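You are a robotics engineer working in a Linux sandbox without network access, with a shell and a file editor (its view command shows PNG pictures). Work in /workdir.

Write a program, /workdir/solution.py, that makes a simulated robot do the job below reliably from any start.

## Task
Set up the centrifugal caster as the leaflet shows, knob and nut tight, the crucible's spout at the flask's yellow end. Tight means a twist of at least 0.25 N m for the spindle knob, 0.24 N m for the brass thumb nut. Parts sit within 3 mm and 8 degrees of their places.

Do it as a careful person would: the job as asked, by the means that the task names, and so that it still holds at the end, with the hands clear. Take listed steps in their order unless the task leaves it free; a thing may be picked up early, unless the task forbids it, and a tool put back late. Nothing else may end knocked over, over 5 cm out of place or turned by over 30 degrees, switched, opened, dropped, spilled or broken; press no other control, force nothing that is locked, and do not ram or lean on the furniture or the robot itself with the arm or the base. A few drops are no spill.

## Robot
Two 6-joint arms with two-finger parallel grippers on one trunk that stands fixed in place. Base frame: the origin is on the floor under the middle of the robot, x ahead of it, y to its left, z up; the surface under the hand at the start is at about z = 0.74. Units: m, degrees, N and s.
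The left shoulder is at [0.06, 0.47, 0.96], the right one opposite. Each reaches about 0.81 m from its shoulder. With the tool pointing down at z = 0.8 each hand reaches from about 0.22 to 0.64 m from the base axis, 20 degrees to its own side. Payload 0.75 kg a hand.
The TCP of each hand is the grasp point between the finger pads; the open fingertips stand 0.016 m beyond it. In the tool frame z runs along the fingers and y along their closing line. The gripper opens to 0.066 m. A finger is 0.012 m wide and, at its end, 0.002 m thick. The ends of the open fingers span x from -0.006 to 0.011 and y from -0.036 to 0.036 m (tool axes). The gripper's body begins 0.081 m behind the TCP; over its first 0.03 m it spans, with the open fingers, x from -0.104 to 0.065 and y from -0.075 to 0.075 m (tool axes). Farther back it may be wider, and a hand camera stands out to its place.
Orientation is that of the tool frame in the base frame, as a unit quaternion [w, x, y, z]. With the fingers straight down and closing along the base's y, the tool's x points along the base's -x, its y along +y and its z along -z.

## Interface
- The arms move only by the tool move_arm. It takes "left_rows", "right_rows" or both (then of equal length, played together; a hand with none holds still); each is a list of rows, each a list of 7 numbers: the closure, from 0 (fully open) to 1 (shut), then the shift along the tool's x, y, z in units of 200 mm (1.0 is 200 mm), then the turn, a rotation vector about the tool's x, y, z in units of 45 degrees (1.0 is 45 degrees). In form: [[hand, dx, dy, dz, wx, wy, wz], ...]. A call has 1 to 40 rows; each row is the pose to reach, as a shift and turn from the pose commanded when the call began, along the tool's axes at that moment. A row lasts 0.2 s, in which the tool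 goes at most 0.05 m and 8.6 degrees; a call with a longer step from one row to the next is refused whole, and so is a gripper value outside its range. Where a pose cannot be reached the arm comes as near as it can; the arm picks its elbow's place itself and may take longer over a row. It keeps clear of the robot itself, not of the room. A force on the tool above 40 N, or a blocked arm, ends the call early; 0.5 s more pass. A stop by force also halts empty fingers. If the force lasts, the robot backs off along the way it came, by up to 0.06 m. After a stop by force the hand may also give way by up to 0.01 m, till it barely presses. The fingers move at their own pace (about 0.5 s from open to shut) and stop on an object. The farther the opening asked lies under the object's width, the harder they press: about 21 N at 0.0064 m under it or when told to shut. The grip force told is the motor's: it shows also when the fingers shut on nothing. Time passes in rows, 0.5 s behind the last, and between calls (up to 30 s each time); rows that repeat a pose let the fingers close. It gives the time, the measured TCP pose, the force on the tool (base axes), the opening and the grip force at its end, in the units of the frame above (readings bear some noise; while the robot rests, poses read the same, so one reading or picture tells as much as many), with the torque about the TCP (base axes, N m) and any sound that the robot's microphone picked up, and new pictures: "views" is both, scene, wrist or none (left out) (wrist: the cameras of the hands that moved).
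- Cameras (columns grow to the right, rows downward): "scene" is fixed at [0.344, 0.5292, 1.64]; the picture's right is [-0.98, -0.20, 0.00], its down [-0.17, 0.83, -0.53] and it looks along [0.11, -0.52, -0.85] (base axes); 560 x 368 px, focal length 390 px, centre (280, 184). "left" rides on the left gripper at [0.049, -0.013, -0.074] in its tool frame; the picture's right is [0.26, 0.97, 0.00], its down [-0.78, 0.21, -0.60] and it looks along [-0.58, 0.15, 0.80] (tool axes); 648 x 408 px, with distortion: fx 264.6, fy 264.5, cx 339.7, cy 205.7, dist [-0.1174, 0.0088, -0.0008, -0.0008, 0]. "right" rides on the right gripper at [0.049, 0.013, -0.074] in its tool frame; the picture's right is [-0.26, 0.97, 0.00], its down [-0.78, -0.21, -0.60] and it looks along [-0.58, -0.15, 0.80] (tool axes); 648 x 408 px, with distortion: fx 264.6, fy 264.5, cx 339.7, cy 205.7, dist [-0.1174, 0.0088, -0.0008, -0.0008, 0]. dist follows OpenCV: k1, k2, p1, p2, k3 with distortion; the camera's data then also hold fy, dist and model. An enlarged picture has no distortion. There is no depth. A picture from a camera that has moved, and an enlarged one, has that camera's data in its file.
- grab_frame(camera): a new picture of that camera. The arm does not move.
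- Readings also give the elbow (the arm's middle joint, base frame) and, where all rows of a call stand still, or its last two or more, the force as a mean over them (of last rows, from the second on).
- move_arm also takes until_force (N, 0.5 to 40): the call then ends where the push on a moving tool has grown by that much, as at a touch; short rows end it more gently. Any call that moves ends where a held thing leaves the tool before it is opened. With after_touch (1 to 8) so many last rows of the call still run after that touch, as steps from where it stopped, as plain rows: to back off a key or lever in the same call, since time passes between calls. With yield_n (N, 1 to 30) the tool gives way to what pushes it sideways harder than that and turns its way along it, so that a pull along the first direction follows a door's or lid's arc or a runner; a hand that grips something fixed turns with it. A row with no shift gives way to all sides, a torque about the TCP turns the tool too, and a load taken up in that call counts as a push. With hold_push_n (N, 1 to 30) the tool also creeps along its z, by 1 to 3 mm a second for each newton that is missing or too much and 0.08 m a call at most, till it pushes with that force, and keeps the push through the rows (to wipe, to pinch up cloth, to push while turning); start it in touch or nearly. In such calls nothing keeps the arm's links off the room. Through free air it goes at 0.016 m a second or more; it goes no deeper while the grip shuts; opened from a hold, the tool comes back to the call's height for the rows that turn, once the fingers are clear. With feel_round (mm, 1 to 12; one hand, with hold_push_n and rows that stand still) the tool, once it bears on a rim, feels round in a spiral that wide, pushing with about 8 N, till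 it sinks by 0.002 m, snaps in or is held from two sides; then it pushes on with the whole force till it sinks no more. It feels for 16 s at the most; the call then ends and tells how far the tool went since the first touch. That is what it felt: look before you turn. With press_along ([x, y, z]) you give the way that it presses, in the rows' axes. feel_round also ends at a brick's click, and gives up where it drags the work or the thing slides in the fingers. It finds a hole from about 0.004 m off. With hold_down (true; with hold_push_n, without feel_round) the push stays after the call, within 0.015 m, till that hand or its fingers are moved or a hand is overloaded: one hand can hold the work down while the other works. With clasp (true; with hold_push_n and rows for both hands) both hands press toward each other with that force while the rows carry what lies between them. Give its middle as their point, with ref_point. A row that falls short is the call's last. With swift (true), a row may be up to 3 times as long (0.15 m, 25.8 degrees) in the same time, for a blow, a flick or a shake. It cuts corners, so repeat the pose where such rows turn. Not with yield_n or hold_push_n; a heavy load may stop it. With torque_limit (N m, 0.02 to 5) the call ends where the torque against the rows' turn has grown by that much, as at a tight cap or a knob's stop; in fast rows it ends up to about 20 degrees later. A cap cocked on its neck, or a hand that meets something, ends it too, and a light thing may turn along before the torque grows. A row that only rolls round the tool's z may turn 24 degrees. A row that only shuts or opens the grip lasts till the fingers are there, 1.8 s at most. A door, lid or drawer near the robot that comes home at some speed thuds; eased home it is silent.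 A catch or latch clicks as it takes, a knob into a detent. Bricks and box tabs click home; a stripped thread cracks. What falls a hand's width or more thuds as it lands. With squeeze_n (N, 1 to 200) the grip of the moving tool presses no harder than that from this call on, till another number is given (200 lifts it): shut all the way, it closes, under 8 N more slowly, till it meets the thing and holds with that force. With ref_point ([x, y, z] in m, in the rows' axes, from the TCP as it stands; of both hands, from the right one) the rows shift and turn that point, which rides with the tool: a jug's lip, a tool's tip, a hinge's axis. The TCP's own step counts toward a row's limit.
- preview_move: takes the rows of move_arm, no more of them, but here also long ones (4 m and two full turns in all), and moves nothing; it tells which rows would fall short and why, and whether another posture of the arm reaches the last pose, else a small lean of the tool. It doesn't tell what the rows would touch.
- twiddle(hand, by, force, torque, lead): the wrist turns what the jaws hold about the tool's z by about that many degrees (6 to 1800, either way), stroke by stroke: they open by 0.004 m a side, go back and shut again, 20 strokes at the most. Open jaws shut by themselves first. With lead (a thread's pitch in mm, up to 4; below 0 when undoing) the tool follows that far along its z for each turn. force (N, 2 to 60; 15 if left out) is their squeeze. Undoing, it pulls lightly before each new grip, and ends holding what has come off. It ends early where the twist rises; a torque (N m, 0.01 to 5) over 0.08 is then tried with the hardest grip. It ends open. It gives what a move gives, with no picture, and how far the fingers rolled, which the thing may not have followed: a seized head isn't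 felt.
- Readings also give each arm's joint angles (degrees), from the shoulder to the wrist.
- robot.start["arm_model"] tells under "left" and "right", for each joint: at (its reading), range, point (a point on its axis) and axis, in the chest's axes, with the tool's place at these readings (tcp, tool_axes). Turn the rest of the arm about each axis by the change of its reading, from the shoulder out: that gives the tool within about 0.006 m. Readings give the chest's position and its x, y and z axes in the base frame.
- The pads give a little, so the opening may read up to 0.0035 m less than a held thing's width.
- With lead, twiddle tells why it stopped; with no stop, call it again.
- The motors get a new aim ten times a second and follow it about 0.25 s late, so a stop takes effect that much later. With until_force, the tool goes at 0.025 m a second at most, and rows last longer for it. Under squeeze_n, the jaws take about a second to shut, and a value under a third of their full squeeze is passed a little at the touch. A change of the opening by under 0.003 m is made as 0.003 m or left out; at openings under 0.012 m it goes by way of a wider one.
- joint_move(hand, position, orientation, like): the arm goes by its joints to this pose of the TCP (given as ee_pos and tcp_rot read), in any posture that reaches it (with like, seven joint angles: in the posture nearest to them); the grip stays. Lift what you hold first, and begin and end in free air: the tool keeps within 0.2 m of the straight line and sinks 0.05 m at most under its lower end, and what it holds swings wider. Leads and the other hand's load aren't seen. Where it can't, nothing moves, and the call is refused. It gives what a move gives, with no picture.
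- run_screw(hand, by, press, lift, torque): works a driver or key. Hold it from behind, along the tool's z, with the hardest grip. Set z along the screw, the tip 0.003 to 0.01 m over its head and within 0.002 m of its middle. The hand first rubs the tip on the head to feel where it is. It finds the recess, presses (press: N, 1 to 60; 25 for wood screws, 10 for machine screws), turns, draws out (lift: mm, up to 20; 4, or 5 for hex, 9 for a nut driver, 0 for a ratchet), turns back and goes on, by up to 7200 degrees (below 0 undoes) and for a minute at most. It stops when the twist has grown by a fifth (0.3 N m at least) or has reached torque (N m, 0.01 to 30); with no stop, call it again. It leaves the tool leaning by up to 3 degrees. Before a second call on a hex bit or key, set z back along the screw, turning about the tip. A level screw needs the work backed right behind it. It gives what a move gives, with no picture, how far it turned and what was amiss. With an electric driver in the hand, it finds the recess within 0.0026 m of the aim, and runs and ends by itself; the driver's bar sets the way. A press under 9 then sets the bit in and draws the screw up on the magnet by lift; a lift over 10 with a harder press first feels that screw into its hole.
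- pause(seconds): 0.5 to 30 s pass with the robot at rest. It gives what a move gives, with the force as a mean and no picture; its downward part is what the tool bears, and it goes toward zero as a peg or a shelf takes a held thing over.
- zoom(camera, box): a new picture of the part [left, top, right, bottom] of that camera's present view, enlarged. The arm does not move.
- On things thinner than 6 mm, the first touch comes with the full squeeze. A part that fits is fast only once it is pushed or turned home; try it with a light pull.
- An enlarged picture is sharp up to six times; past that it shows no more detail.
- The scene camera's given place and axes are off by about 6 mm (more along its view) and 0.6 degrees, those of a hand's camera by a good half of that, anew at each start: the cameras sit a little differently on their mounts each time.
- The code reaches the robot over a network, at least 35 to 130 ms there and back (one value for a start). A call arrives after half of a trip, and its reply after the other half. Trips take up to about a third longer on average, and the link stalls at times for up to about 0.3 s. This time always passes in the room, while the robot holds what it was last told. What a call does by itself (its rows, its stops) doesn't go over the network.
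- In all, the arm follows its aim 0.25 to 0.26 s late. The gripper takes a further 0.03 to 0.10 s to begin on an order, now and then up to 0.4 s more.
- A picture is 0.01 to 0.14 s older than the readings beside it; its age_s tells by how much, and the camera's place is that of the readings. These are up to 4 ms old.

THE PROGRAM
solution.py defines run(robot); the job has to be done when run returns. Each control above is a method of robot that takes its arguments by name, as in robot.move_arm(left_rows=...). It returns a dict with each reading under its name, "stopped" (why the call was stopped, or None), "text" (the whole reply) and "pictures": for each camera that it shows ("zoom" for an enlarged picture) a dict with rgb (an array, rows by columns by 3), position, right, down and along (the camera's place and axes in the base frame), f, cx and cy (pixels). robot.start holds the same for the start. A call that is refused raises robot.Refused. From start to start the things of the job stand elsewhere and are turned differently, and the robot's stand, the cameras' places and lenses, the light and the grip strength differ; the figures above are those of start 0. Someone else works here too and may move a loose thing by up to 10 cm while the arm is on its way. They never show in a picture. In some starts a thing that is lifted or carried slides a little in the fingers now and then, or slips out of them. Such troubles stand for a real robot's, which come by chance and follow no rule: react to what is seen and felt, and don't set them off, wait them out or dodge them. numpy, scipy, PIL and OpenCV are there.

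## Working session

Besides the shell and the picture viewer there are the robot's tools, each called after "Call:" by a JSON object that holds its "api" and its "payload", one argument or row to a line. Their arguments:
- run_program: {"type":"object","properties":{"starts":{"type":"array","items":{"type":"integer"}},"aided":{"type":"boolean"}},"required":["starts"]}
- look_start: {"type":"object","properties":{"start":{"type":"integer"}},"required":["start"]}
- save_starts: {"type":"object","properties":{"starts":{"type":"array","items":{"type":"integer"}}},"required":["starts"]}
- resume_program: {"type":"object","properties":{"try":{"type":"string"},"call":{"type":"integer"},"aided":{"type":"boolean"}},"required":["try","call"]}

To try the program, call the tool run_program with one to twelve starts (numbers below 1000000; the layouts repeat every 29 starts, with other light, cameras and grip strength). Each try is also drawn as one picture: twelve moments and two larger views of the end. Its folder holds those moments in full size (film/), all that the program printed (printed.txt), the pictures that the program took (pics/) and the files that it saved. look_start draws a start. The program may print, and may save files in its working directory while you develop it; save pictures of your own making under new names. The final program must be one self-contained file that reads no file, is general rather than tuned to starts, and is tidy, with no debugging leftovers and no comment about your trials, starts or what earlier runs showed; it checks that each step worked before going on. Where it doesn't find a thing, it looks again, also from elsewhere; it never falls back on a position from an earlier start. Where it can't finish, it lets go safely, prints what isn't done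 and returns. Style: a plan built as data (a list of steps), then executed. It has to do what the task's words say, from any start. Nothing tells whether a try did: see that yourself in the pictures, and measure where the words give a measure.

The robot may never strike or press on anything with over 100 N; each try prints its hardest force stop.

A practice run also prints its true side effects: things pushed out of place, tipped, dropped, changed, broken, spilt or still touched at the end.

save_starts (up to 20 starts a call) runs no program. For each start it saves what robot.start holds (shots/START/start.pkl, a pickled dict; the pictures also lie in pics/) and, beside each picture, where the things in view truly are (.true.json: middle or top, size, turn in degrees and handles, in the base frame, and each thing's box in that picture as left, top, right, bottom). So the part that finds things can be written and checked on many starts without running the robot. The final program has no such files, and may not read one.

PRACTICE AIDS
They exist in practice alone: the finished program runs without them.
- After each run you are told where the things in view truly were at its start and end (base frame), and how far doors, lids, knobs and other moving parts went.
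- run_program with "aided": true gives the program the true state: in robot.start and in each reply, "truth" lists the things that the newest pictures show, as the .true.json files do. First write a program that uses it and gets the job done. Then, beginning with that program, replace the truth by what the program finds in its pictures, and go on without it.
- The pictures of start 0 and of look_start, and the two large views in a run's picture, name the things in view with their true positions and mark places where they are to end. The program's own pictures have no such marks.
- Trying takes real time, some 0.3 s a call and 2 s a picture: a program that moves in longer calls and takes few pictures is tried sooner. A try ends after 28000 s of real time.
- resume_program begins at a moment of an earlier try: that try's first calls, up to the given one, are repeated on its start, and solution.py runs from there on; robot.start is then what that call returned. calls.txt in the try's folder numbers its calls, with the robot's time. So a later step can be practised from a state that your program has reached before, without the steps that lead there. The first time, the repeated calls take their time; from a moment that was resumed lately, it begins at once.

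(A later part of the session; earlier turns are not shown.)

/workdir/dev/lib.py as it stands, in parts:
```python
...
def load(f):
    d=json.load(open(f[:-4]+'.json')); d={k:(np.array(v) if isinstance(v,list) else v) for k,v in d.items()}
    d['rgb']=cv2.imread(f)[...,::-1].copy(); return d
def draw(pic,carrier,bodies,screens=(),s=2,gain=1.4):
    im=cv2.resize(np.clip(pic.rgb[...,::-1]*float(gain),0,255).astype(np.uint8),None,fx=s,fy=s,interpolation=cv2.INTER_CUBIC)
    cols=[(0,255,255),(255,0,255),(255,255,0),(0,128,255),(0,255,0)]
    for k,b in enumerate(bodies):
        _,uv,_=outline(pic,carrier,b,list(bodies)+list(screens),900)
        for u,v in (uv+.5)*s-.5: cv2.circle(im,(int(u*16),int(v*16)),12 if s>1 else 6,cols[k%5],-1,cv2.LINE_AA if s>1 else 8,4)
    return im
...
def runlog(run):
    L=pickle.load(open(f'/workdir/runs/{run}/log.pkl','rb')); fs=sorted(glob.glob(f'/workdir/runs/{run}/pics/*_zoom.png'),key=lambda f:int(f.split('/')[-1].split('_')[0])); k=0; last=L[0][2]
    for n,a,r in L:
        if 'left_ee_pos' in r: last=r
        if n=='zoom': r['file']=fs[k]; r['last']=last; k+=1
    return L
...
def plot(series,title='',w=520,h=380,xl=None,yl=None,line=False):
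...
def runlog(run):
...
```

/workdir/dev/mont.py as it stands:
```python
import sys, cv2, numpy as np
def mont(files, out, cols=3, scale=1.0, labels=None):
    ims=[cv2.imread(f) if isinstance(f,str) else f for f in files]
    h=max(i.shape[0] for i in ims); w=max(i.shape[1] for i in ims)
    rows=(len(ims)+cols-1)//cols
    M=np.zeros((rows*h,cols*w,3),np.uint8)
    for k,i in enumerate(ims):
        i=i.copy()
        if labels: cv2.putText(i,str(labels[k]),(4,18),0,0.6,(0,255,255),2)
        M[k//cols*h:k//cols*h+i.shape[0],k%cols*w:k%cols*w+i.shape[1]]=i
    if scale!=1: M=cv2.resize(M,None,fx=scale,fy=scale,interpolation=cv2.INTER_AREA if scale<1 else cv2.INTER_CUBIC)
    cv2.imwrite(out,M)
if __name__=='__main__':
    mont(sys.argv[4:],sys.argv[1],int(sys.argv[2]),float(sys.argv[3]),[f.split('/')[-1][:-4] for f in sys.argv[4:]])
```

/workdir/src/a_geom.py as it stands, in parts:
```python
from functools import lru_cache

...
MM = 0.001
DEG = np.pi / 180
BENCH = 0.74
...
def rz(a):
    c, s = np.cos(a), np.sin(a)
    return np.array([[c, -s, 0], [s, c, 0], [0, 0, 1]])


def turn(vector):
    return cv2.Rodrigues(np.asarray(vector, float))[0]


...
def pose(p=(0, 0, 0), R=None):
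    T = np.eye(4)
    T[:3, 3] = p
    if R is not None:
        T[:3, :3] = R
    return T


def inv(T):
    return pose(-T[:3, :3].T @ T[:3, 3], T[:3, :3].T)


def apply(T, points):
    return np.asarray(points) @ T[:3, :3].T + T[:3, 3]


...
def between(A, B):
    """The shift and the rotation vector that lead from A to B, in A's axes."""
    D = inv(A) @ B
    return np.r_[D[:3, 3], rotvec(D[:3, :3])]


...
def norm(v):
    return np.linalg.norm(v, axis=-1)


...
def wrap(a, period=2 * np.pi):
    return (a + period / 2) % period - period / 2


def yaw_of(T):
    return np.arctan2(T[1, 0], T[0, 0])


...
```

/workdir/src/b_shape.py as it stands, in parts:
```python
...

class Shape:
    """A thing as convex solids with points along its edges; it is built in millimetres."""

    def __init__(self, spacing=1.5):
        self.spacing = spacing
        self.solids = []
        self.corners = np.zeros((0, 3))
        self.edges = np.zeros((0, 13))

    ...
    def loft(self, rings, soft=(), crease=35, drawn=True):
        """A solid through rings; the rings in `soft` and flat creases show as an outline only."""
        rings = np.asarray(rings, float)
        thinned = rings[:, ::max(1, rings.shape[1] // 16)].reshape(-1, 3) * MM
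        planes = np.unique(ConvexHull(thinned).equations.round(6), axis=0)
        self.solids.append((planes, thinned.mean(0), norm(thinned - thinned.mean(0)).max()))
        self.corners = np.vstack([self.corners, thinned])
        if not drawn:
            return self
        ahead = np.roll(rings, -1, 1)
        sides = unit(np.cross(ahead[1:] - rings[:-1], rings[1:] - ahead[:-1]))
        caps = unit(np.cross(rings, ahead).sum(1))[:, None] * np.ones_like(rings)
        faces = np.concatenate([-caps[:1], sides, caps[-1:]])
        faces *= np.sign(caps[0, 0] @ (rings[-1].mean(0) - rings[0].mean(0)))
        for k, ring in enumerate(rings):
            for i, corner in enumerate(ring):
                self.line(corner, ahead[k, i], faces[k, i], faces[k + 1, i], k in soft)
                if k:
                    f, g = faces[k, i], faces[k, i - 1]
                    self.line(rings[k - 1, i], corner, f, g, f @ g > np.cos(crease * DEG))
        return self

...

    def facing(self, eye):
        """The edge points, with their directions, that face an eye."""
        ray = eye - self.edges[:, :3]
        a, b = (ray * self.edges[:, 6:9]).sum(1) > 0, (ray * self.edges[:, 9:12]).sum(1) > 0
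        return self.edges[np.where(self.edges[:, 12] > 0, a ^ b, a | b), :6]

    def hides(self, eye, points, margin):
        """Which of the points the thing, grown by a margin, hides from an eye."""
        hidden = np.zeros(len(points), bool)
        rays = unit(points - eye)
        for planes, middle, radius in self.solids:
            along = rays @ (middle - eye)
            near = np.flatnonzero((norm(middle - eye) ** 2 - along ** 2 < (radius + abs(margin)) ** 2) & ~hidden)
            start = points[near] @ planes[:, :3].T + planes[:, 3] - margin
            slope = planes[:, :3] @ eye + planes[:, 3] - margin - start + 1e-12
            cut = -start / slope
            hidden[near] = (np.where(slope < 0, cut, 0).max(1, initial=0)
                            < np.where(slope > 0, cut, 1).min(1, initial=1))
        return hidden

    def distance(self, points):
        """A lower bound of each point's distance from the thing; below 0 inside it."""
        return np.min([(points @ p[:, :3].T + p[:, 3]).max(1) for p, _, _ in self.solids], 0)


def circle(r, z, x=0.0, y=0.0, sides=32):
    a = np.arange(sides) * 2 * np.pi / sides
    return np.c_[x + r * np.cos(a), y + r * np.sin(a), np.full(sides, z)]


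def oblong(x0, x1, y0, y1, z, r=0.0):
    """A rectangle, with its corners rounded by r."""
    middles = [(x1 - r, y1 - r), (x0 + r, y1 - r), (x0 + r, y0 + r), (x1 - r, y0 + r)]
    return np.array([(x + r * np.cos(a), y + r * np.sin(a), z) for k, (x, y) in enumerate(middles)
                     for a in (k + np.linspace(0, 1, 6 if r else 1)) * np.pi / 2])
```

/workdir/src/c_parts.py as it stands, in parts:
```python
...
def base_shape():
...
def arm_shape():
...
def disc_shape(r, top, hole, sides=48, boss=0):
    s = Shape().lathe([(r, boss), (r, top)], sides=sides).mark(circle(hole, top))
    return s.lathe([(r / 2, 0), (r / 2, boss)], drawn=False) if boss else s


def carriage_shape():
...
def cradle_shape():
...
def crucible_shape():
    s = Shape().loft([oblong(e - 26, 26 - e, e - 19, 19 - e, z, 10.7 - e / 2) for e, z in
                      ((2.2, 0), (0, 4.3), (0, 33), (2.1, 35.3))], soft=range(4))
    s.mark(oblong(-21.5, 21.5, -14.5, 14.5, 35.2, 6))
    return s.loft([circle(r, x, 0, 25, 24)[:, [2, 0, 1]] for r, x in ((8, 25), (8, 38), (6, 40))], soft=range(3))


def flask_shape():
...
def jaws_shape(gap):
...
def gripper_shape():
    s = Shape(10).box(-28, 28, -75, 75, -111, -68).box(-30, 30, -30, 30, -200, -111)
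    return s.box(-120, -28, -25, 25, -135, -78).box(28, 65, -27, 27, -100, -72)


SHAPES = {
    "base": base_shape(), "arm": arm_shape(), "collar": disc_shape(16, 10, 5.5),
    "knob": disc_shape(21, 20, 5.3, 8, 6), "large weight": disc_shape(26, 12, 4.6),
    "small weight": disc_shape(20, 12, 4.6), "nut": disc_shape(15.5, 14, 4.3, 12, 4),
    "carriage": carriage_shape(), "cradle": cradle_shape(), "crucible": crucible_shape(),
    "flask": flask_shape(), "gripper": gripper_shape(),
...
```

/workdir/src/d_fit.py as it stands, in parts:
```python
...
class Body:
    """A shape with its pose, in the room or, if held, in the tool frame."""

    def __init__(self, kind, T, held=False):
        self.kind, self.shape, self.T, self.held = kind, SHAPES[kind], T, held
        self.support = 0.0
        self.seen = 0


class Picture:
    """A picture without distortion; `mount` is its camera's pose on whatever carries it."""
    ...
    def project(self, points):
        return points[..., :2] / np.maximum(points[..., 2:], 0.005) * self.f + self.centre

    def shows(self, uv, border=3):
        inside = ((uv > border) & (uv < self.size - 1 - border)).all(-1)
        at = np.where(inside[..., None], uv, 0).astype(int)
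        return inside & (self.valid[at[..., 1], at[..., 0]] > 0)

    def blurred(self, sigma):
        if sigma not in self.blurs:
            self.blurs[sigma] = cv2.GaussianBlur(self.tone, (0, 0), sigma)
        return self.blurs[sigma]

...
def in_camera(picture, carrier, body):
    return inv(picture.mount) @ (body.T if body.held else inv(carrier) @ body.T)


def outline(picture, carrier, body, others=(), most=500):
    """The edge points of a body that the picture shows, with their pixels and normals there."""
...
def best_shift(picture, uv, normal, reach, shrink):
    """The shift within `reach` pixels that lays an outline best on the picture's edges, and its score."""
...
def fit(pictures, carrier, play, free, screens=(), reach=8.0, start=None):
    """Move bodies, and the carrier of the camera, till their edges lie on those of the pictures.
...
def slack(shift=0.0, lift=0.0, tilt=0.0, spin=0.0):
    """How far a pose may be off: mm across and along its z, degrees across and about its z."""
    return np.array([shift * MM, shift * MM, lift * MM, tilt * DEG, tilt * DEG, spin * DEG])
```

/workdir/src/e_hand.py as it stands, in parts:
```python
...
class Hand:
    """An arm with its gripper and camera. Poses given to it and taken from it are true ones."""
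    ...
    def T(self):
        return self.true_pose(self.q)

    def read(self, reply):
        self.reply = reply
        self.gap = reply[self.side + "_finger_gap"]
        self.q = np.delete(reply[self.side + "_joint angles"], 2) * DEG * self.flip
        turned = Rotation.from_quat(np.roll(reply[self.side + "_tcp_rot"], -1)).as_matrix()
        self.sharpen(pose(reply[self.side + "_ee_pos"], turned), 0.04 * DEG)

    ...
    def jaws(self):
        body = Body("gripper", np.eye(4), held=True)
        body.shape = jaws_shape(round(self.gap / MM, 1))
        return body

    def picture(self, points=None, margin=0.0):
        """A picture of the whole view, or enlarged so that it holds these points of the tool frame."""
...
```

View /workdir/dev/a.png

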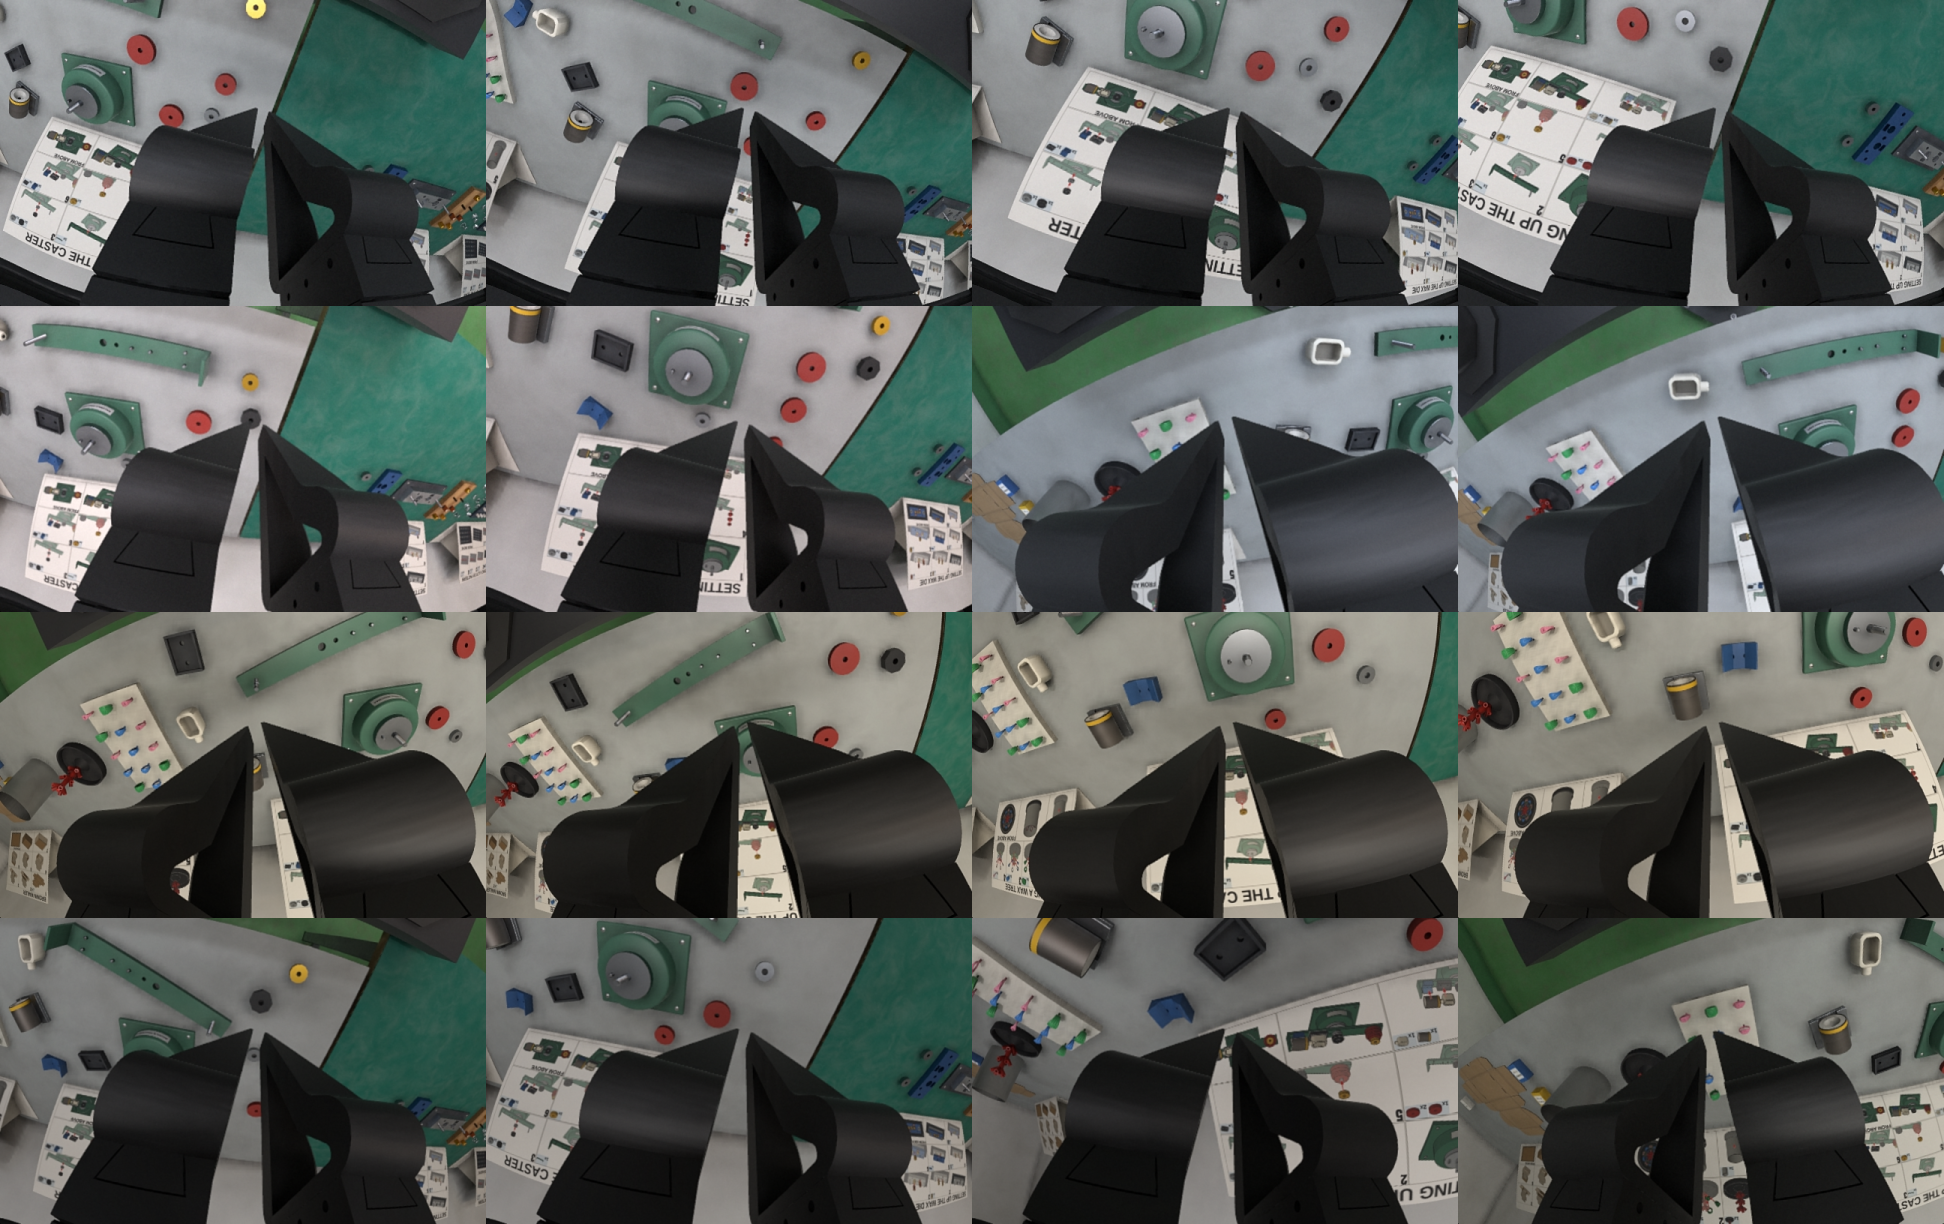

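```bash
cd /workdir; cat > dev/t14.py <<'E'
from lib import *
from types import SimpleNamespace as NS
ims=[];M={}
for d in sorted(glob.glob('/workdir/runs/012_*')):
    run=os.path.basename(d); L=runlog(run)
    for side in ('left','right'):
        h=Hand(NS(start=L[0][2]),side); out=[]
        for n,a,r in L:
            if r.get('tag')=='jaws' and a['camera']==side:
                h.read(r['last']); pic=Picture(load(r['file']),h.mount); b=h.jaws(); I=np.eye(4)
                if not out:
                    best=None
                    for dz in (-12,-8,-4,0,4,8,12):
                        b.T=pose(h.mount[:3,2]*dz*MM); _,uv,nn=outline(pic,I,b,(),150); sh,sc=best_shift(pic,uv,nn,70,3)
                        if best is None or sc>best[0]: best=(sc,pose(h.mount[:3,:3]@np.r_[sh*0.085/pic.f,dz*MM]))
                    b.T=best[1]
                else: b.T=T0
                for reach in (25,10): fit([pic],I,slack(),{b:slack(5,5,.1,.1)},reach=reach)
                if not out: T0=b.T; ims.append(draw(pic,I,[b],s=1,gain=2.0))
                out.append('%s %.2f'%((between(I,b.T)/slack(1,1,1,1)).round(1),b.support))
        M[run,side]=inv(T0)@h.mount
        print(run[9:],side[0],*out)
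pickle.dump(M,open('/workdir/dev/mounts12.pkl','wb'))
mont(ims[4:12],'/workdir/dev/a.png',4,0.75)
E
python3 dev/t14.py
```

```text
1 l [ 1.9 -1.1 10.2 -0.3 -0.2  0.3] 0.85 [ 2.1 -1.1  9.8 -0.3 -0.3  0.2] 0.70 [ 1.5 -1.  11.  -0.3 -0.2  0.2] 0.82
1 r [ 0.8  1.3  0.6  0.1 -0.2  0. ] 0.90 [ 1.   1.3  0.3  0.2 -0.3  0.2] 0.82 [ 0.5  1.2  1.   0.2 -0.3  0.3] 0.89
10 l [ 0.1  0.4  5.1 -0.1 -0.2  0.2] 0.80 [-0.1  0.5  5.6 -0.3 -0.2 -0. ] 0.81 [ 0.1  0.3  4.8 -0.2 -0.2 -0.1] 0.89
10 r [-2.9 -2.1  6.6  0.4 -0.4  0. ] 0.79 [-3.  -2.1  6.7  0.5 -0.6  0.2] 0.85 [-2.6 -1.9  5.5  0.4 -0.5  0.3] 0.89
11 l [ 2.2  2.1 -1.2  0.  -0.3 -0.3] 0.86 [ 2.2  2.  -1.2 -0.2 -0.2 -0.5] 0.76 [ 2.2  2.  -1.5  0.  -0.1 -0.5] 0.92
11 r [-0.9 -0.4 -2.6  0.2 -0.4 -0.1] 0.91 [-0.9 -0.4 -2.8  0.3 -0.4  0.2] 0.89 [-1.  -0.4 -2.8  0.2 -0.4  0.2] 0.94
13 l [-3.3 -0.4  4.   0.1 -0.3 -0.1] 0.92 [-3.5 -0.4  4.4  0.  -0.4 -0.3] 0.84 [-3.4 -0.5  4.   0.1 -0.4 -0.4] 0.91
13 r [ 3.   2.2 -9.1  0.1 -0.3 -0.1] 0.87 [ 2.9  2.2 -8.9  0.2 -0.3  0. ] 0.84 [ 2.4  2.1 -8.   0.2 -0.3  0.2] 0.90
14 l [-2.5 -0.8  0.5 -0.2 -0.3  0.3] 0.86 [-2.7 -0.7  0.7 -0.2 -0.3  0.2] 0.83 [-2.4 -0.8 -0.1 -0.1 -0.3  0. ] 0.92
14 r [-3.   2.  -2.2  0.1 -0.1 -0. ] 0.82 [-3.1  2.  -2.   0.2 -0.2  0.1] 0.82 [-3.2  2.  -2.   0.1 -0.2  0.2] 0.83
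16 l [ 2.9 -0.1 -4.5 -0.1 -0.3  0.2] 0.88 [ 2.7 -0.1 -4.2 -0.2 -0.4  0.1] 0.84 [ 3.7 -0.4 -6.4 -0.2 -0.3 -0.2] 0.91
16 r [ 3.9  3.6 -5.7 -0.1 -0.4  0. ] 0.92 [ 3.7  3.6 -5.3  0.  -0.4  0.3] 0.86 [ 4.1  3.7 -6.3 -0.1 -0.5  0.4] 0.90
19 l [ 0.9  1.2 -0.6  0.1 -0.2  0. ] 0.88 [ 0.9  1.1 -0.6  0.  -0.2 -0.2] 0.83 [ 0.9  1.1 -0.8  0.1 -0.2 -0.3] 0.93
19 r [ 0.1  3.4  3.3  0.  -0.5 -0. ] 0.80 [ 0.1  3.4  3.1  0.1 -0.9  0.1] 0.78 [-0.3  3.3  3.9  0.1 -0.9  0.2] 0.84
21 l [ 1.5  1.9 -4.1 -0.  -0.4  0.1] 0.94 [ 1.4  1.9 -3.9 -0.1 -0.5 -0.1] 0.91 [ 1.7  1.8 -4.6  0.1 -0.4 -0.2] 0.92
21 r [ 1.6  0.3  1.8  0.1 -0.3 -0.1] 0.94 [ 1.5  0.3  1.8  0.2 -0.4  0.1] 0.87 [ 1.6  0.3  1.5 -0.  -0.3 -0.2] 0.93
24 l [-2.9 -2.6 -4.5  0.  -0.2  0.1] 0.84 [-3.  -2.6 -4.3 -0.1 -0.4 -0.1] 0.73 [-3.9 -2.4 -2.7  0.1 -0.4  0.1] 0.82
24 r [-0.5 -0.5 -1.7 -0.1 -0.   0.1] 0.90 [-0.7 -0.5 -1.6 -0.   0.   0.4] 0.90 [-0.4 -0.4 -2.2 -0.2  0.1  0.5] 0.94
28 l [-0.   0.6  1.4 -0.2 -0.3 -0. ] 0.90 [-0.1  0.5  1.4 -0.3 -0.5 -0.2] 0.88 [-0.   0.5  1.1 -0.2 -0.4 -0.3] 0.94
28 r [-0.  -1.6  2.2  0.  -0.2  0.3] 0.87 [-0.1 -1.6  2.2  0.1 -0.3  0.5] 0.85 [ 0.1 -1.4  1.5  0.1 -0.3  0.6] 0.87
4 l [-0.7  2.8  7.1  0.2  0.   0.1] 0.87 [-0.8  2.9  7.2  0.1  0.1 -0. ] 0.79 [-0.3  2.6  5.8  0.1  0.1 -0.2] 0.91
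4 r [-1.7 -1.8  1.7 -0.2 -0.2  0. ] 0.85 [-1.8 -1.8  1.7 -0.1 -0.3  0.3] 0.89 [-1.5 -1.7  1.2 -0.2 -0.3  0.4] 0.93
6 l [ 4.3 -6.2 -2.   0.2 -0.3  0. ] 0.93 [ 4.4 -6.2 -2.3  0.2 -0.5 -0. ] 0.76 [ 4.3 -6.2 -2.   0.1 -0.5 -0.1] 0.76
6 r [-2.9  2.1  4.2  0.  -0.3  0.1] 0.97 [-2.8  2.2  3.9  0.1 -0.4  0.4] 0.88 [-2.5  2.3  3.   0.1 -0.4  0.4] 0.89
```

View /workdir/dev/a.png

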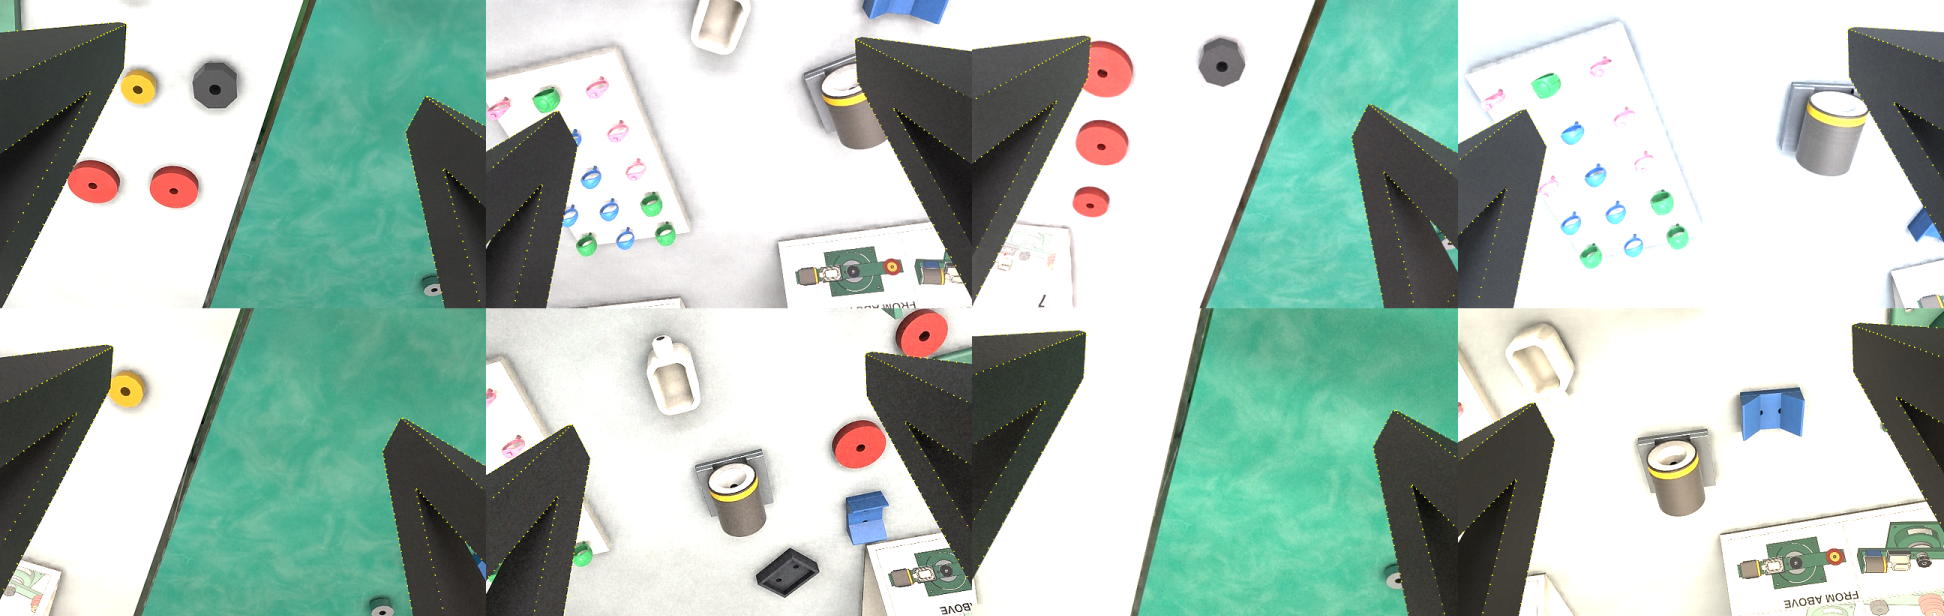

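```bash
cd /workdir; cat >> dev/lib.py <<'E'
from types import SimpleNamespace as NS
KIND={'caster arm':'arm','spindle collar':'collar','large counterweight':'large weight','small counterweight':'small weight','crucible carriage':'carriage','crucible':'crucible','flask cradle':'cradle','plaster flask':'flask','spindle knob':'knob','brass thumb nut':'nut'}
def tpose(t):
    k=KIND[t['name']]; T=pose([*t['centre'][:2],t['foot_top_z'][0]],rz(t['yaw']*DEG))
    if k=='arm': T=T@pose([-16*MM,0,0])
    if k=='crucible': T=T@pose([-7*MM,0,0])
    if k=='flask': T[2,3]=t['centre'][2]-0.025; T=T@pose(R=rz(90*DEG))
    return T
E
cat > dev/t15.py <<'E'
from lib import *
M=pickle.load(open('/workdir/dev/mounts12.pkl','rb')); ST={}; ims={}
SP={'arm':oblong(-100,120,-12,12,12),'collar':circle(11,10,sides=8),'knob':circle(13,20,sides=8),'nut':circle(10,14,sides=8),'large weight':circle(18,12,sides=8),'small weight':circle(13,12,sides=8),
'carriage':oblong(-22,22,-14,14,10),'cradle':oblong(-12,12,-18,18,16),'crucible':oblong(-23,23,-16,16,35,8),'flask':np.array([[-24,25*np.sin(a),25+25*np.cos(a)] for a in (-.5,-.25,0,.25,.5)])}
for d in sorted(glob.glob('/workdir/runs/012_*')):
    run=os.path.basename(d); L=runlog(run); H={s:Hand(NS(start=L[0][2]),s) for s in ('left','right')}
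    for n,a,r in L:
        t=r.get('tag')
        if t=='wide':
            w=Picture(load(r['file'])).tone[:200:4,::4].reshape(-1,3); w=w[(np.ptp(w,axis=1)<0.25)&(w.mean(1)>4.4)]; bench=np.median(w,0)
        if not isinstance(t,dict) or t['name'] not in KIND: continue
        h=H[a['camera']]; h.read(r['last']); pic=Picture(load(r['file']),M[run,h.side]); k=KIND[t['name']]; b=Body(k,tpose(t)); car=h.T; J=[h.jaws()]
        _,uv,nn=outline(pic,car,b,J,150); z=in_camera(pic,car,b)[2,3]
        sh,sc=best_shift(pic,uv,nn,0.04*pic.f/z,max(1,round(1.3*MM*pic.f/z))); b.T=pose((car@pic.mount)[:3,:3]@np.r_[sh*z/pic.f,0])@b.T
        for reach in (16,8): fit([pic],car,slack(),{b:slack(15,15,4,4)},J,reach)
        uv=pic.project(apply(in_camera(pic,car,b),SP[k]*MM)); uv=uv[pic.shows(uv)].astype(int)
        if len(uv)==0: continue
        c=np.median(pic.blurred(1.4)[uv[:,1],uv[:,0]],0)-bench
        ST.setdefault(k,[]).append((b.support,sc,c.mean(),c[0]-c[1],c[1]-c[2],*bench)); ims.setdefault(k,[]).append((b.support,draw(pic,car,[b],J,1,1.2)))
for k,v in ST.items():
    v=np.array(v); g=v[v[:,0]>0.6]; print(k,len(v),'sup',np.sort(v[:,0]).round(2),'\n   score',g[:,1].min().round(2),g[:,1].mean().round(2),'col min',g[:,2:5].min(0).round(2),'med',np.median(g[:,2:5],0).round(2),'max',g[:,2:5].max(0).round(2))
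B=np.concatenate([np.array(v)[:,5:] for v in ST.values()]); print(B.mean(1).min(),B.mean(1).max(),np.ptp(B,axis=1).max())
mont([sorted(v,key=lambda x:x[0])[i][1] for i in (0,2) for v in ims.values()],'/workdir/dev/a.png',5,0.6)
E
python3 dev/t15.py
```

```text
knob 12 sup [0.   0.14 0.32 0.85 0.88 0.89 0.92 0.94 0.97 0.97 0.99 0.99] 
   score 0.42 0.61 col min [-0.9  -0.01 -0.03] med [-0.76  0.01 -0.02] max [-0.51  0.02  0.01]
collar 17 sup [0.   0.07 0.11 0.87 0.89 0.89 0.9  0.9  0.91 0.93 0.93 0.94 0.94 0.95 1.   1.   1.  ] 
   score 0.4 0.6 col min [-0.88 -0.02 -0.04] med [-0.14 -0.01 -0.02] max [ 0.11  0.   -0.01]
small weight 14 sup [0.   0.28 0.3  0.96 0.98 0.98 0.99 0.99 0.99 0.99 0.99 0.99 0.99 1.  ] 
   score 0.53 0.77 col min [-0.94 -0.03 -0.01] med [-0.49  0.68  0.04] max [-0.27  0.71  0.05]
nut 12 sup [0.04 0.18 0.69 0.79 0.84 0.85 0.91 0.93 0.94 1.   1.   1.  ] 
   score 0.66 0.74 col min [-0.93 -0.03  0.05] med [0.   0.18 0.8 ] max [0.3  0.24 0.83]
large weight 27 sup [0.07 0.21 0.35 0.97 0.97 0.97 0.98 0.98 0.98 0.98 0.98 0.98 0.98 0.98 0.99 0.99 0.99 0.99 0.99 0.99 0.99 0.99 0.99 0.99 0.99 1.   1.  ] 
   score 0.44 0.8 col min [-0.99 -0.01 -0.01] med [-0.5   0.7   0.04] max [-0.27  0.74  0.06]
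arm 15 sup [0.41 0.47 0.57 0.64 0.64 0.67 0.71 0.71 0.72 0.74 0.76 0.77 0.78 0.78 0.8 ] 
   score 0.19 0.42 col min [-0.81 -0.27  0.03] med [-0.34 -0.2   0.1 ] max [-0.08 -0.11  0.12]
carriage 14 sup [0.   0.24 0.31 0.51 0.61 0.8  0.85 0.88 0.89 0.89 0.92 0.93 0.93 0.97] 
   score 0.55 0.66 col min [-0.89 -0.01 -0.05] med [-0.77  0.   -0.04] max [-0.66  0.01 -0.02]
crucible 12 sup [0.15 0.62 0.65 0.67 0.68 0.7  0.74 0.75 0.75 0.76 0.79 0.84] 
   score 0.6 0.69 col min [-1.2  -0.01  0.02] med [0.36 0.04 0.05] max [0.54 0.04 0.06]
cradle 13 sup [0.   0.1  0.19 0.24 0.82 0.89 0.91 0.91 0.98 0.98 0.99 0.99 1.  ] 
   score 0.51 0.64 col min [-0.98 -0.35 -0.38] med [-0.58 -0.32 -0.35] max [-0.35 -0.    0.01]
flask 12 sup [0.39 0.79 0.84 0.85 0.85 0.86 0.86 0.88 0.9  0.92 0.97 0.99] 
   score 0.57 0.71 col min [-1.    0.01 -0.02] med [-0.13  0.22  0.93] max [0.07 0.23 0.95]
4.875022570292155 5.2882076899210615 0.1000833511352539
```

View /workdir/dev/a.png

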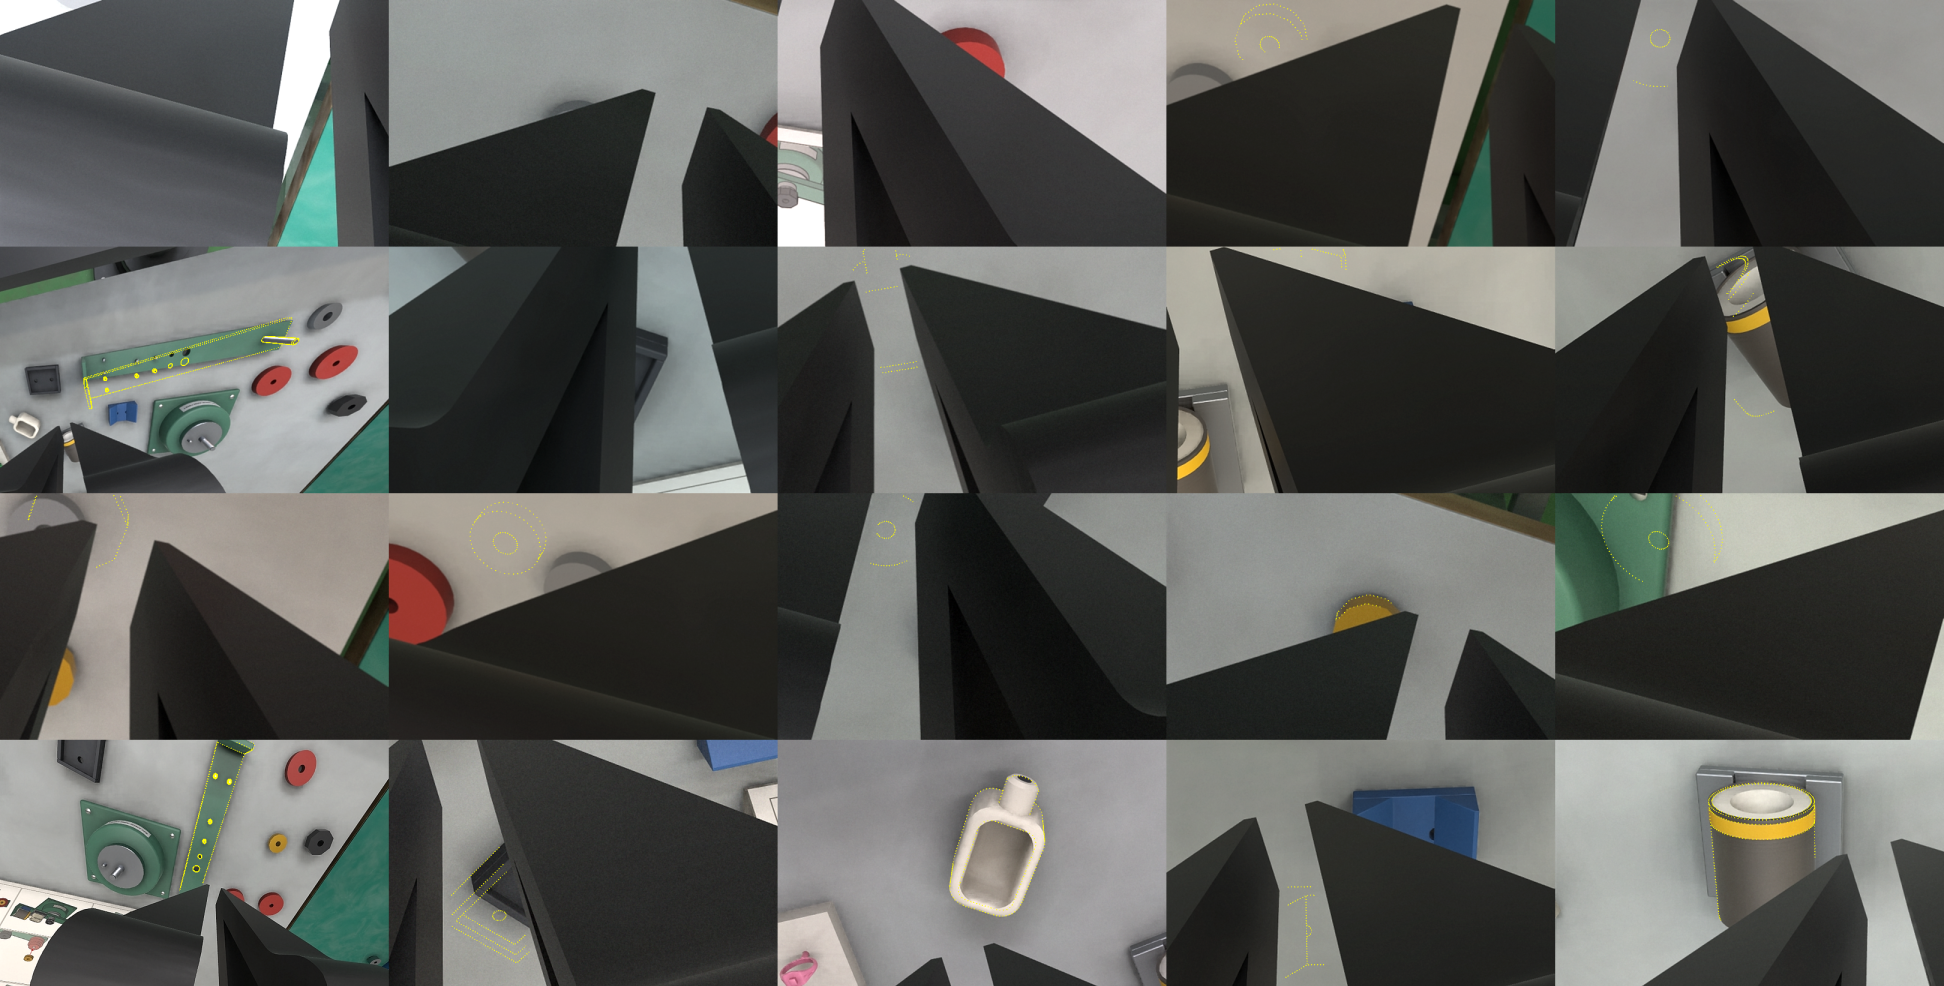

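```bash
cd /workdir; python3 - <<'E'
import re
p='/workdir/src/b_shape.py'; s=open(p).read()
s=s.replace("""        self.solids.append((planes, thinned.mean(0), norm(thinned - thinned.mean(0)).max()))
        self.corners = np.vstack([self.corners, thinned])
""","""        self.solids.append(Solid(planes, thinned, thinned.mean(0), norm(thinned - thinned.mean(0)).max()))
""").replace("        self.corners = np.zeros((0, 3))\n","").replace("for planes, middle, radius in self.solids","for planes, _, middle, radius in self.solids")
s=s.replace('class Shape:','Solid = namedtuple("Solid", "planes corners middle radius")\n\n\nclass Shape:')
s=s.replace('''    def facing(self''','''    @cached_property
    def corners(self):
        return np.vstack([solid.corners for solid in self.solids])

    @cached_property
    def skin(self):
        """Points all over the thing, to test for collisions."""
        thinned = self.edges[np.unique((self.edges[:, :3] / (5 * MM)).round(), axis=0, return_index=True)[1], :3]
        return np.vstack([self.corners, thinned])

    def facing(self''')
s=s[:s.index('    def distance(')]+'''    def distance(self, points, far=0.05):
        """A lower bound of the nearest point's distance from the thing; below 0 inside it."""
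        for planes, _, middle, radius in self.solids:
            near = points[((points - middle) ** 2).sum(1) < (radius + max(far, 0)) ** 2]
            far = (near @ planes[:, :3].T + planes[:, 3]).max(1).min(initial=far)
        return far


'''+s[s.index('def circle'):]
open(p,'w').write(s)
p='/workdir/src/a_geom.py'; s=open(p).read()
s=s.replace("from functools import lru_cache","from collections import namedtuple\nfrom functools import cached_property, lru_cache\nfrom itertools import product"); open(p,'w').write(s)
p='/workdir/src/c_parts.py'; s=open(p).read()
s=s[:s.index('SHAPES = {')]+'''# tint: log brightness, red over green and green over blue, against the bench.
# patch: middle, length and width of what has that tint, in mm. symmetry: like positions in a turn.
Kind = namedtuple("Kind", "shape tint patch symmetry mass")
GREEN, RED, YELLOW, BLUE = (-0.3, -0.21, 0.1), (-0.45, 0.7, 0.04), (0.0, 0.2, 0.85), (-0.55, -0.32, -0.35)
BLACK, GREY, WHITE = (-0.75, 0.0, -0.03), (-0.15, 0.0, -0.02), (0.4, 0.04, 0.05)
ROUND = 48
KINDS = {
    "base": Kind(base_shape(), GREEN, (0, 0, 20, 160, 140), 1, 0.0),
    "arm": Kind(arm_shape(), GREEN, (16, 0, 10, 332, 42), 1, 0.4),
    "collar": Kind(disc_shape(16, 10, 5.5), GREY, (0, 0, 8, 30, 30), ROUND, 0.05),
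    "knob": Kind(disc_shape(21, 20, 5.3, 8, 6), BLACK, (0, 0, 16, 38, 38), 8, 0.03),
    "large weight": Kind(disc_shape(26, 12, 4.6), RED, (0, 0, 10, 46, 46), ROUND, 0.15),
    "small weight": Kind(disc_shape(20, 12, 4.6), RED, (0, 0, 10, 36, 36), ROUND, 0.1),
    "nut": Kind(disc_shape(15.5, 14, 4.3, 12, 4), YELLOW, (0, 0, 12, 28, 28), 12, 0.05),
    "carriage": Kind(carriage_shape(), BLACK, (0, 0, 10, 64, 50), 2, 0.05),
    "cradle": Kind(cradle_shape(), BLUE, (0, 0, 14, 40, 56), 2, 0.05),
    "crucible": Kind(crucible_shape(), WHITE, (2, 0, 32, 54, 38), 1, 0.05),
    "flask": Kind(flask_shape(), YELLOW, (-24, 0, 45, 9, 44), 1, 0.2),
}
GRIPPER = gripper_shape()


'''
open(p,'w').write(s)
p='/workdir/src/d_fit.py'; s=open(p).read()
s=s.replace('''    def __init__(self, kind, T, held=False):
        self.kind, self.shape, self.T, self.held = kind, SHAPES[kind], T, held
''','''    def __init__(self, name, T, held=False, shape=None):
        self.name, self.kind, self.T, self.held = name, KINDS.get(name), T, held
        self.shape = shape or self.kind.shape
''')
open(p,'w').write(s)
p='/workdir/src/e_hand.py'; s=open(p).read()
s=s.replace('''        body = Body("gripper", np.eye(4), held=True)
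        body.shape = jaws_shape(round(self.gap / MM, 1))
        return body
''','''        return Body("jaws", np.eye(4), True, jaws_shape(round(self.gap / MM, 1)))
''')
open(p,'w').write(s)
E
cat > src/f_find.py <<'E'
# ------------------------------------------------------------------ finding things on the bench

CELL = 2.5 * MM
GRID = np.stack(np.meshgrid(np.arange(0.1, 0.85, CELL), np.arange(-0.65, 0.65, CELL), indexing="ij"), -1)
TINT = np.array([[1 / 3, 1 / 3, 1 / 3], [1, -1, 0], [0, 1, -1]], np.float32)


def flattened(T, z=BENCH):
    return pose((T[0, 3], T[1, 3], z), rz(yaw_of(T)))


def covered(picture, carrier, bodies):
    """The pixels that these bodies take up, and a little more."""
    mask = np.zeros(picture.rgb.shape[:2], np.uint8)
    for body in bodies:
        for solid in body.shape.solids:
            corners = apply(in_camera(picture, carrier, body), solid.corners)
            if corners[:, 2].max() > 0.02:
                cv2.fillConvexPoly(mask, cv2.convexHull(picture.project(corners).astype(np.int32)), 1)
    return cv2.dilate(mask, np.ones((5, 5), np.uint8)) > 0


def likeness(tints, tint):
    leeway = np.array([0.28, 0.05 + 0.25 * abs(tint[1]), 0.05 + 0.25 * abs(tint[2])], np.float32)
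    return np.exp(-0.5 * (((tints - np.float32(tint)) / leeway) ** 2).sum(-1))


class PlanView:
    """A picture laid out on the bench as tints, without what the `known` bodies take up."""

    def __init__(self, picture, carrier, known):
        camera = carrier @ picture.mount
        self.eye = camera[:3, 3]
        points = apply(inv(camera), np.dstack([GRID, np.full(GRID.shape[:2], BENCH)]))
        uv = picture.project(points).astype(np.float32)
        free = cv2.remap(np.uint8(~covered(picture, carrier, known)), uv, None, cv2.INTER_NEAREST) > 0
        self.seen = free & picture.shows(uv) & (norm(GRID - self.eye[:2]) < 1.5 * (self.eye[2] - BENCH))
        tints = cv2.remap(picture.tone, uv, None, cv2.INTER_LINEAR) @ TINT.T
        plain = self.seen & (norm(tints[..., 1:]) < 0.15) & (tints[..., 0] > 4.4)
        self.tints = (tints - (np.median(tints[plain], 0) if plain.any() else 0)) * self.seen[..., None]
        around = cv2.medianBlur(np.uint8((self.tints[..., 0] * 100 + 128).clip(0, 255)), 41) / 100 - 1.28
        self.odd = 1 - np.exp(-((self.tints[..., 0] - around) / 0.1) ** 2 - (norm(self.tints[..., 1:]) / 0.1) ** 2)

    def guesses(self, kind, most=4):
        """For each patch that has the tint and size of this kind, the poses that would explain it."""
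        middle, (length, width) = np.array(kind.patch[:3]) * MM, np.array(kind.patch[3:]) * MM
        nearer = 1 - middle[2] / (self.eye[2] - BENCH)
        like = np.float32(likeness(self.tints, kind.tint) * self.odd - 0.25) * self.seen
        count = int(np.ceil((120 if length > 0.2 else 36) / kind.symmetry))
        yaws = np.arange(count) * 2 * np.pi / kind.symmetry / count
        half = int((np.hypot(length, width) / 2 + 0.02) / CELL / nearer)
        cells = np.stack(np.mgrid[-half:half + 1, -half:half + 1], -1) * CELL * nearer
        scores = []
        for yaw in yaws:
            out = (abs(cells @ rz(yaw)[:2, :2]) - (length / 2, width / 2)).max(-1)
            inner, ring = out <= 0, (out > 3 * MM) & (out < 14 * MM)
            scores.append(cv2.filter2D(like, -1, np.float32(inner / inner.sum() - ring / ring.sum())))
        best = np.max(scores, 0)
        for _ in range(most):
            cell = np.unravel_index(best.argmax(), best.shape)
            if best[cell] < 0.15:
                return
            spot = np.r_[self.eye[:2] + (GRID[cell] - self.eye[:2]) * nearer, BENCH + middle[2]]
            yield [pose(spot, rz(yaw)) @ pose(-middle) for yaw, score in zip(yaws, scores)
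                   if score[cell] > 0.75 * best[cell]]
            best[norm(GRID - GRID[cell]) < 0.02 + width / 2] = 0


def snap(picture, carrier, body, poses, screens, reach):
    """Give the body the best of these poses, shifted by up to `reach` onto the picture's edges."""
    best, camera = (-1.0, poses[0]), carrier @ picture.mount
    for body.T in poses:
        points, uv, normal = outline(picture, carrier, body, screens, 120)
        if len(points) > 15:
            scale = picture.f / np.median(apply(in_camera(picture, carrier, body), points)[:, 2])
            shift, score = best_shift(picture, uv, normal, reach * scale, max(1, round(1.4 * MM * scale)))
            axes = picture.mount if body.held else camera
            if score > best[0]:
                best = score, pose(axes[:3, :2] @ shift / scale) @ body.T
    body.T = best[1]
    return best[0]


def share_seen(picture, carrier, body, screens):
    eye = inv(in_camera(picture, carrier, body))[:3, 3]
    facing = body.shape.facing(eye)[:, :3]
    whole = (~body.shape.hides(eye, facing, -0.15 * MM)).sum()
    return len(outline(picture, carrier, body, screens, len(facing))[0]) / max(whole, 1)


E
cat > dev/t16.py <<'E'
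from lib import *
M=pickle.load(open('/workdir/dev/mounts12.pkl','rb')); B=pickle.load(open('/workdir/dev/bases.pkl','rb')); OUT=[]
for d in sorted(glob.glob('/workdir/runs/012_*'))[int(sys.argv[1])::2]:
    run=os.path.basename(d); L=runlog(run); H={s:Hand(NS(start=L[0][2]),s) for s in ('left','right')}
    TT={(t['name'],tuple(t['centre'])):t for n,a,r in L for t in r['truth'] if t['name'] in KIND}
    TT=[(KIND[t['name']],tpose(t)) for t in TT.values()]+[('base',B[int(run[9:])])]
    for i,(n,a,r) in enumerate(L):
        if r.get('tag')!='wide': continue
        t0=time.time(); h=H[a['camera']]; h.read(r['last']); pic=Picture(load(r['file']),M[run,h.side]); car=h.T; J=[h.jaws()]
        V=PlanView(pic,car,J)
        for k,kind in KINDS.items():
            for rank,poses in enumerate(V.guesses(kind)):
                b=Body(k,poses[0]); sc=snap(pic,car,b,poses,J,0.012)
                if sc>0.15: fit([pic],car,slack(),{b:slack(10,10,3,5)},J,8)
                dist,T=min(((norm(T[:2,3]-b.T[:2,3]),T) for kk,T in TT if kk==k),key=lambda x:x[0])
                OUT.append((run,i,k,rank,sc,b.support,share_seen(pic,car,b,J),dist,abs(wrap(yaw_of(T)-yaw_of(b.T),2*np.pi/kind.symmetry))/DEG,b.T,tuple(T[:2,3])))
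    print(run,time.time()-t0)
pickle.dump(OUT,open(f'/workdir/dev/t16_{sys.argv[1]}.pkl','wb'))
E
cat > dev/t17.py <<'E'
from lib import *
O=sum((pickle.load(open(f'/workdir/dev/t16_{i}.pkl','rb')) for i in (0,1)),[])
ims=[]
for k in KINDS:
    o=[x for x in O if x[2]==k and x[6]>0.6]; g=[x for x in o if x[7]<0.045 and x[8]<16]; w=[x for x in o if x[7]<0.045 and x[8]>=16]; b=[x for x in o if x[7]>=0.045]
    print(k,len({(x[0],x[10]) for x in g if x[4]>0.3}),len(g),len(w),len(b),np.bincount([x[3] for x in g]))
    ims.append(plot([([x[4] for x in s],[x[5] for x in s]) for s in (g,b,w)],k,380,300,(0,1),(0,1)))
mont(ims,'/workdir/dev/a.png',4)
E
export OMP_NUM_THREADS=1; (python3 dev/t16.py 0 & python3 dev/t16.py 1; wait) | tail -3; python3 dev/t17.py
```

```text
012_start19 3.9528796672821045
012_start24 3.7195866107940674
012_start4 3.557121992111206
base 10 23 20 82 [22  0  1]
arm 11 59 13 160 [31 13 14  1]
collar 12 37 0 415 [20  8  8  1]
knob 12 45 0 317 [42  2  1]
large weight 23 81 0 47 [61 20]
small weight 12 41 0 91 [30 10  1]
nut 12 26 0 72 [23  1  2]
carriage 12 46 1 195 [41  0  3  2]
cradle 12 42 0 15 [42]
crucible 12 27 4 243 [ 6  4 13  4]
flask 12 39 0 135 [37  0  2]
```

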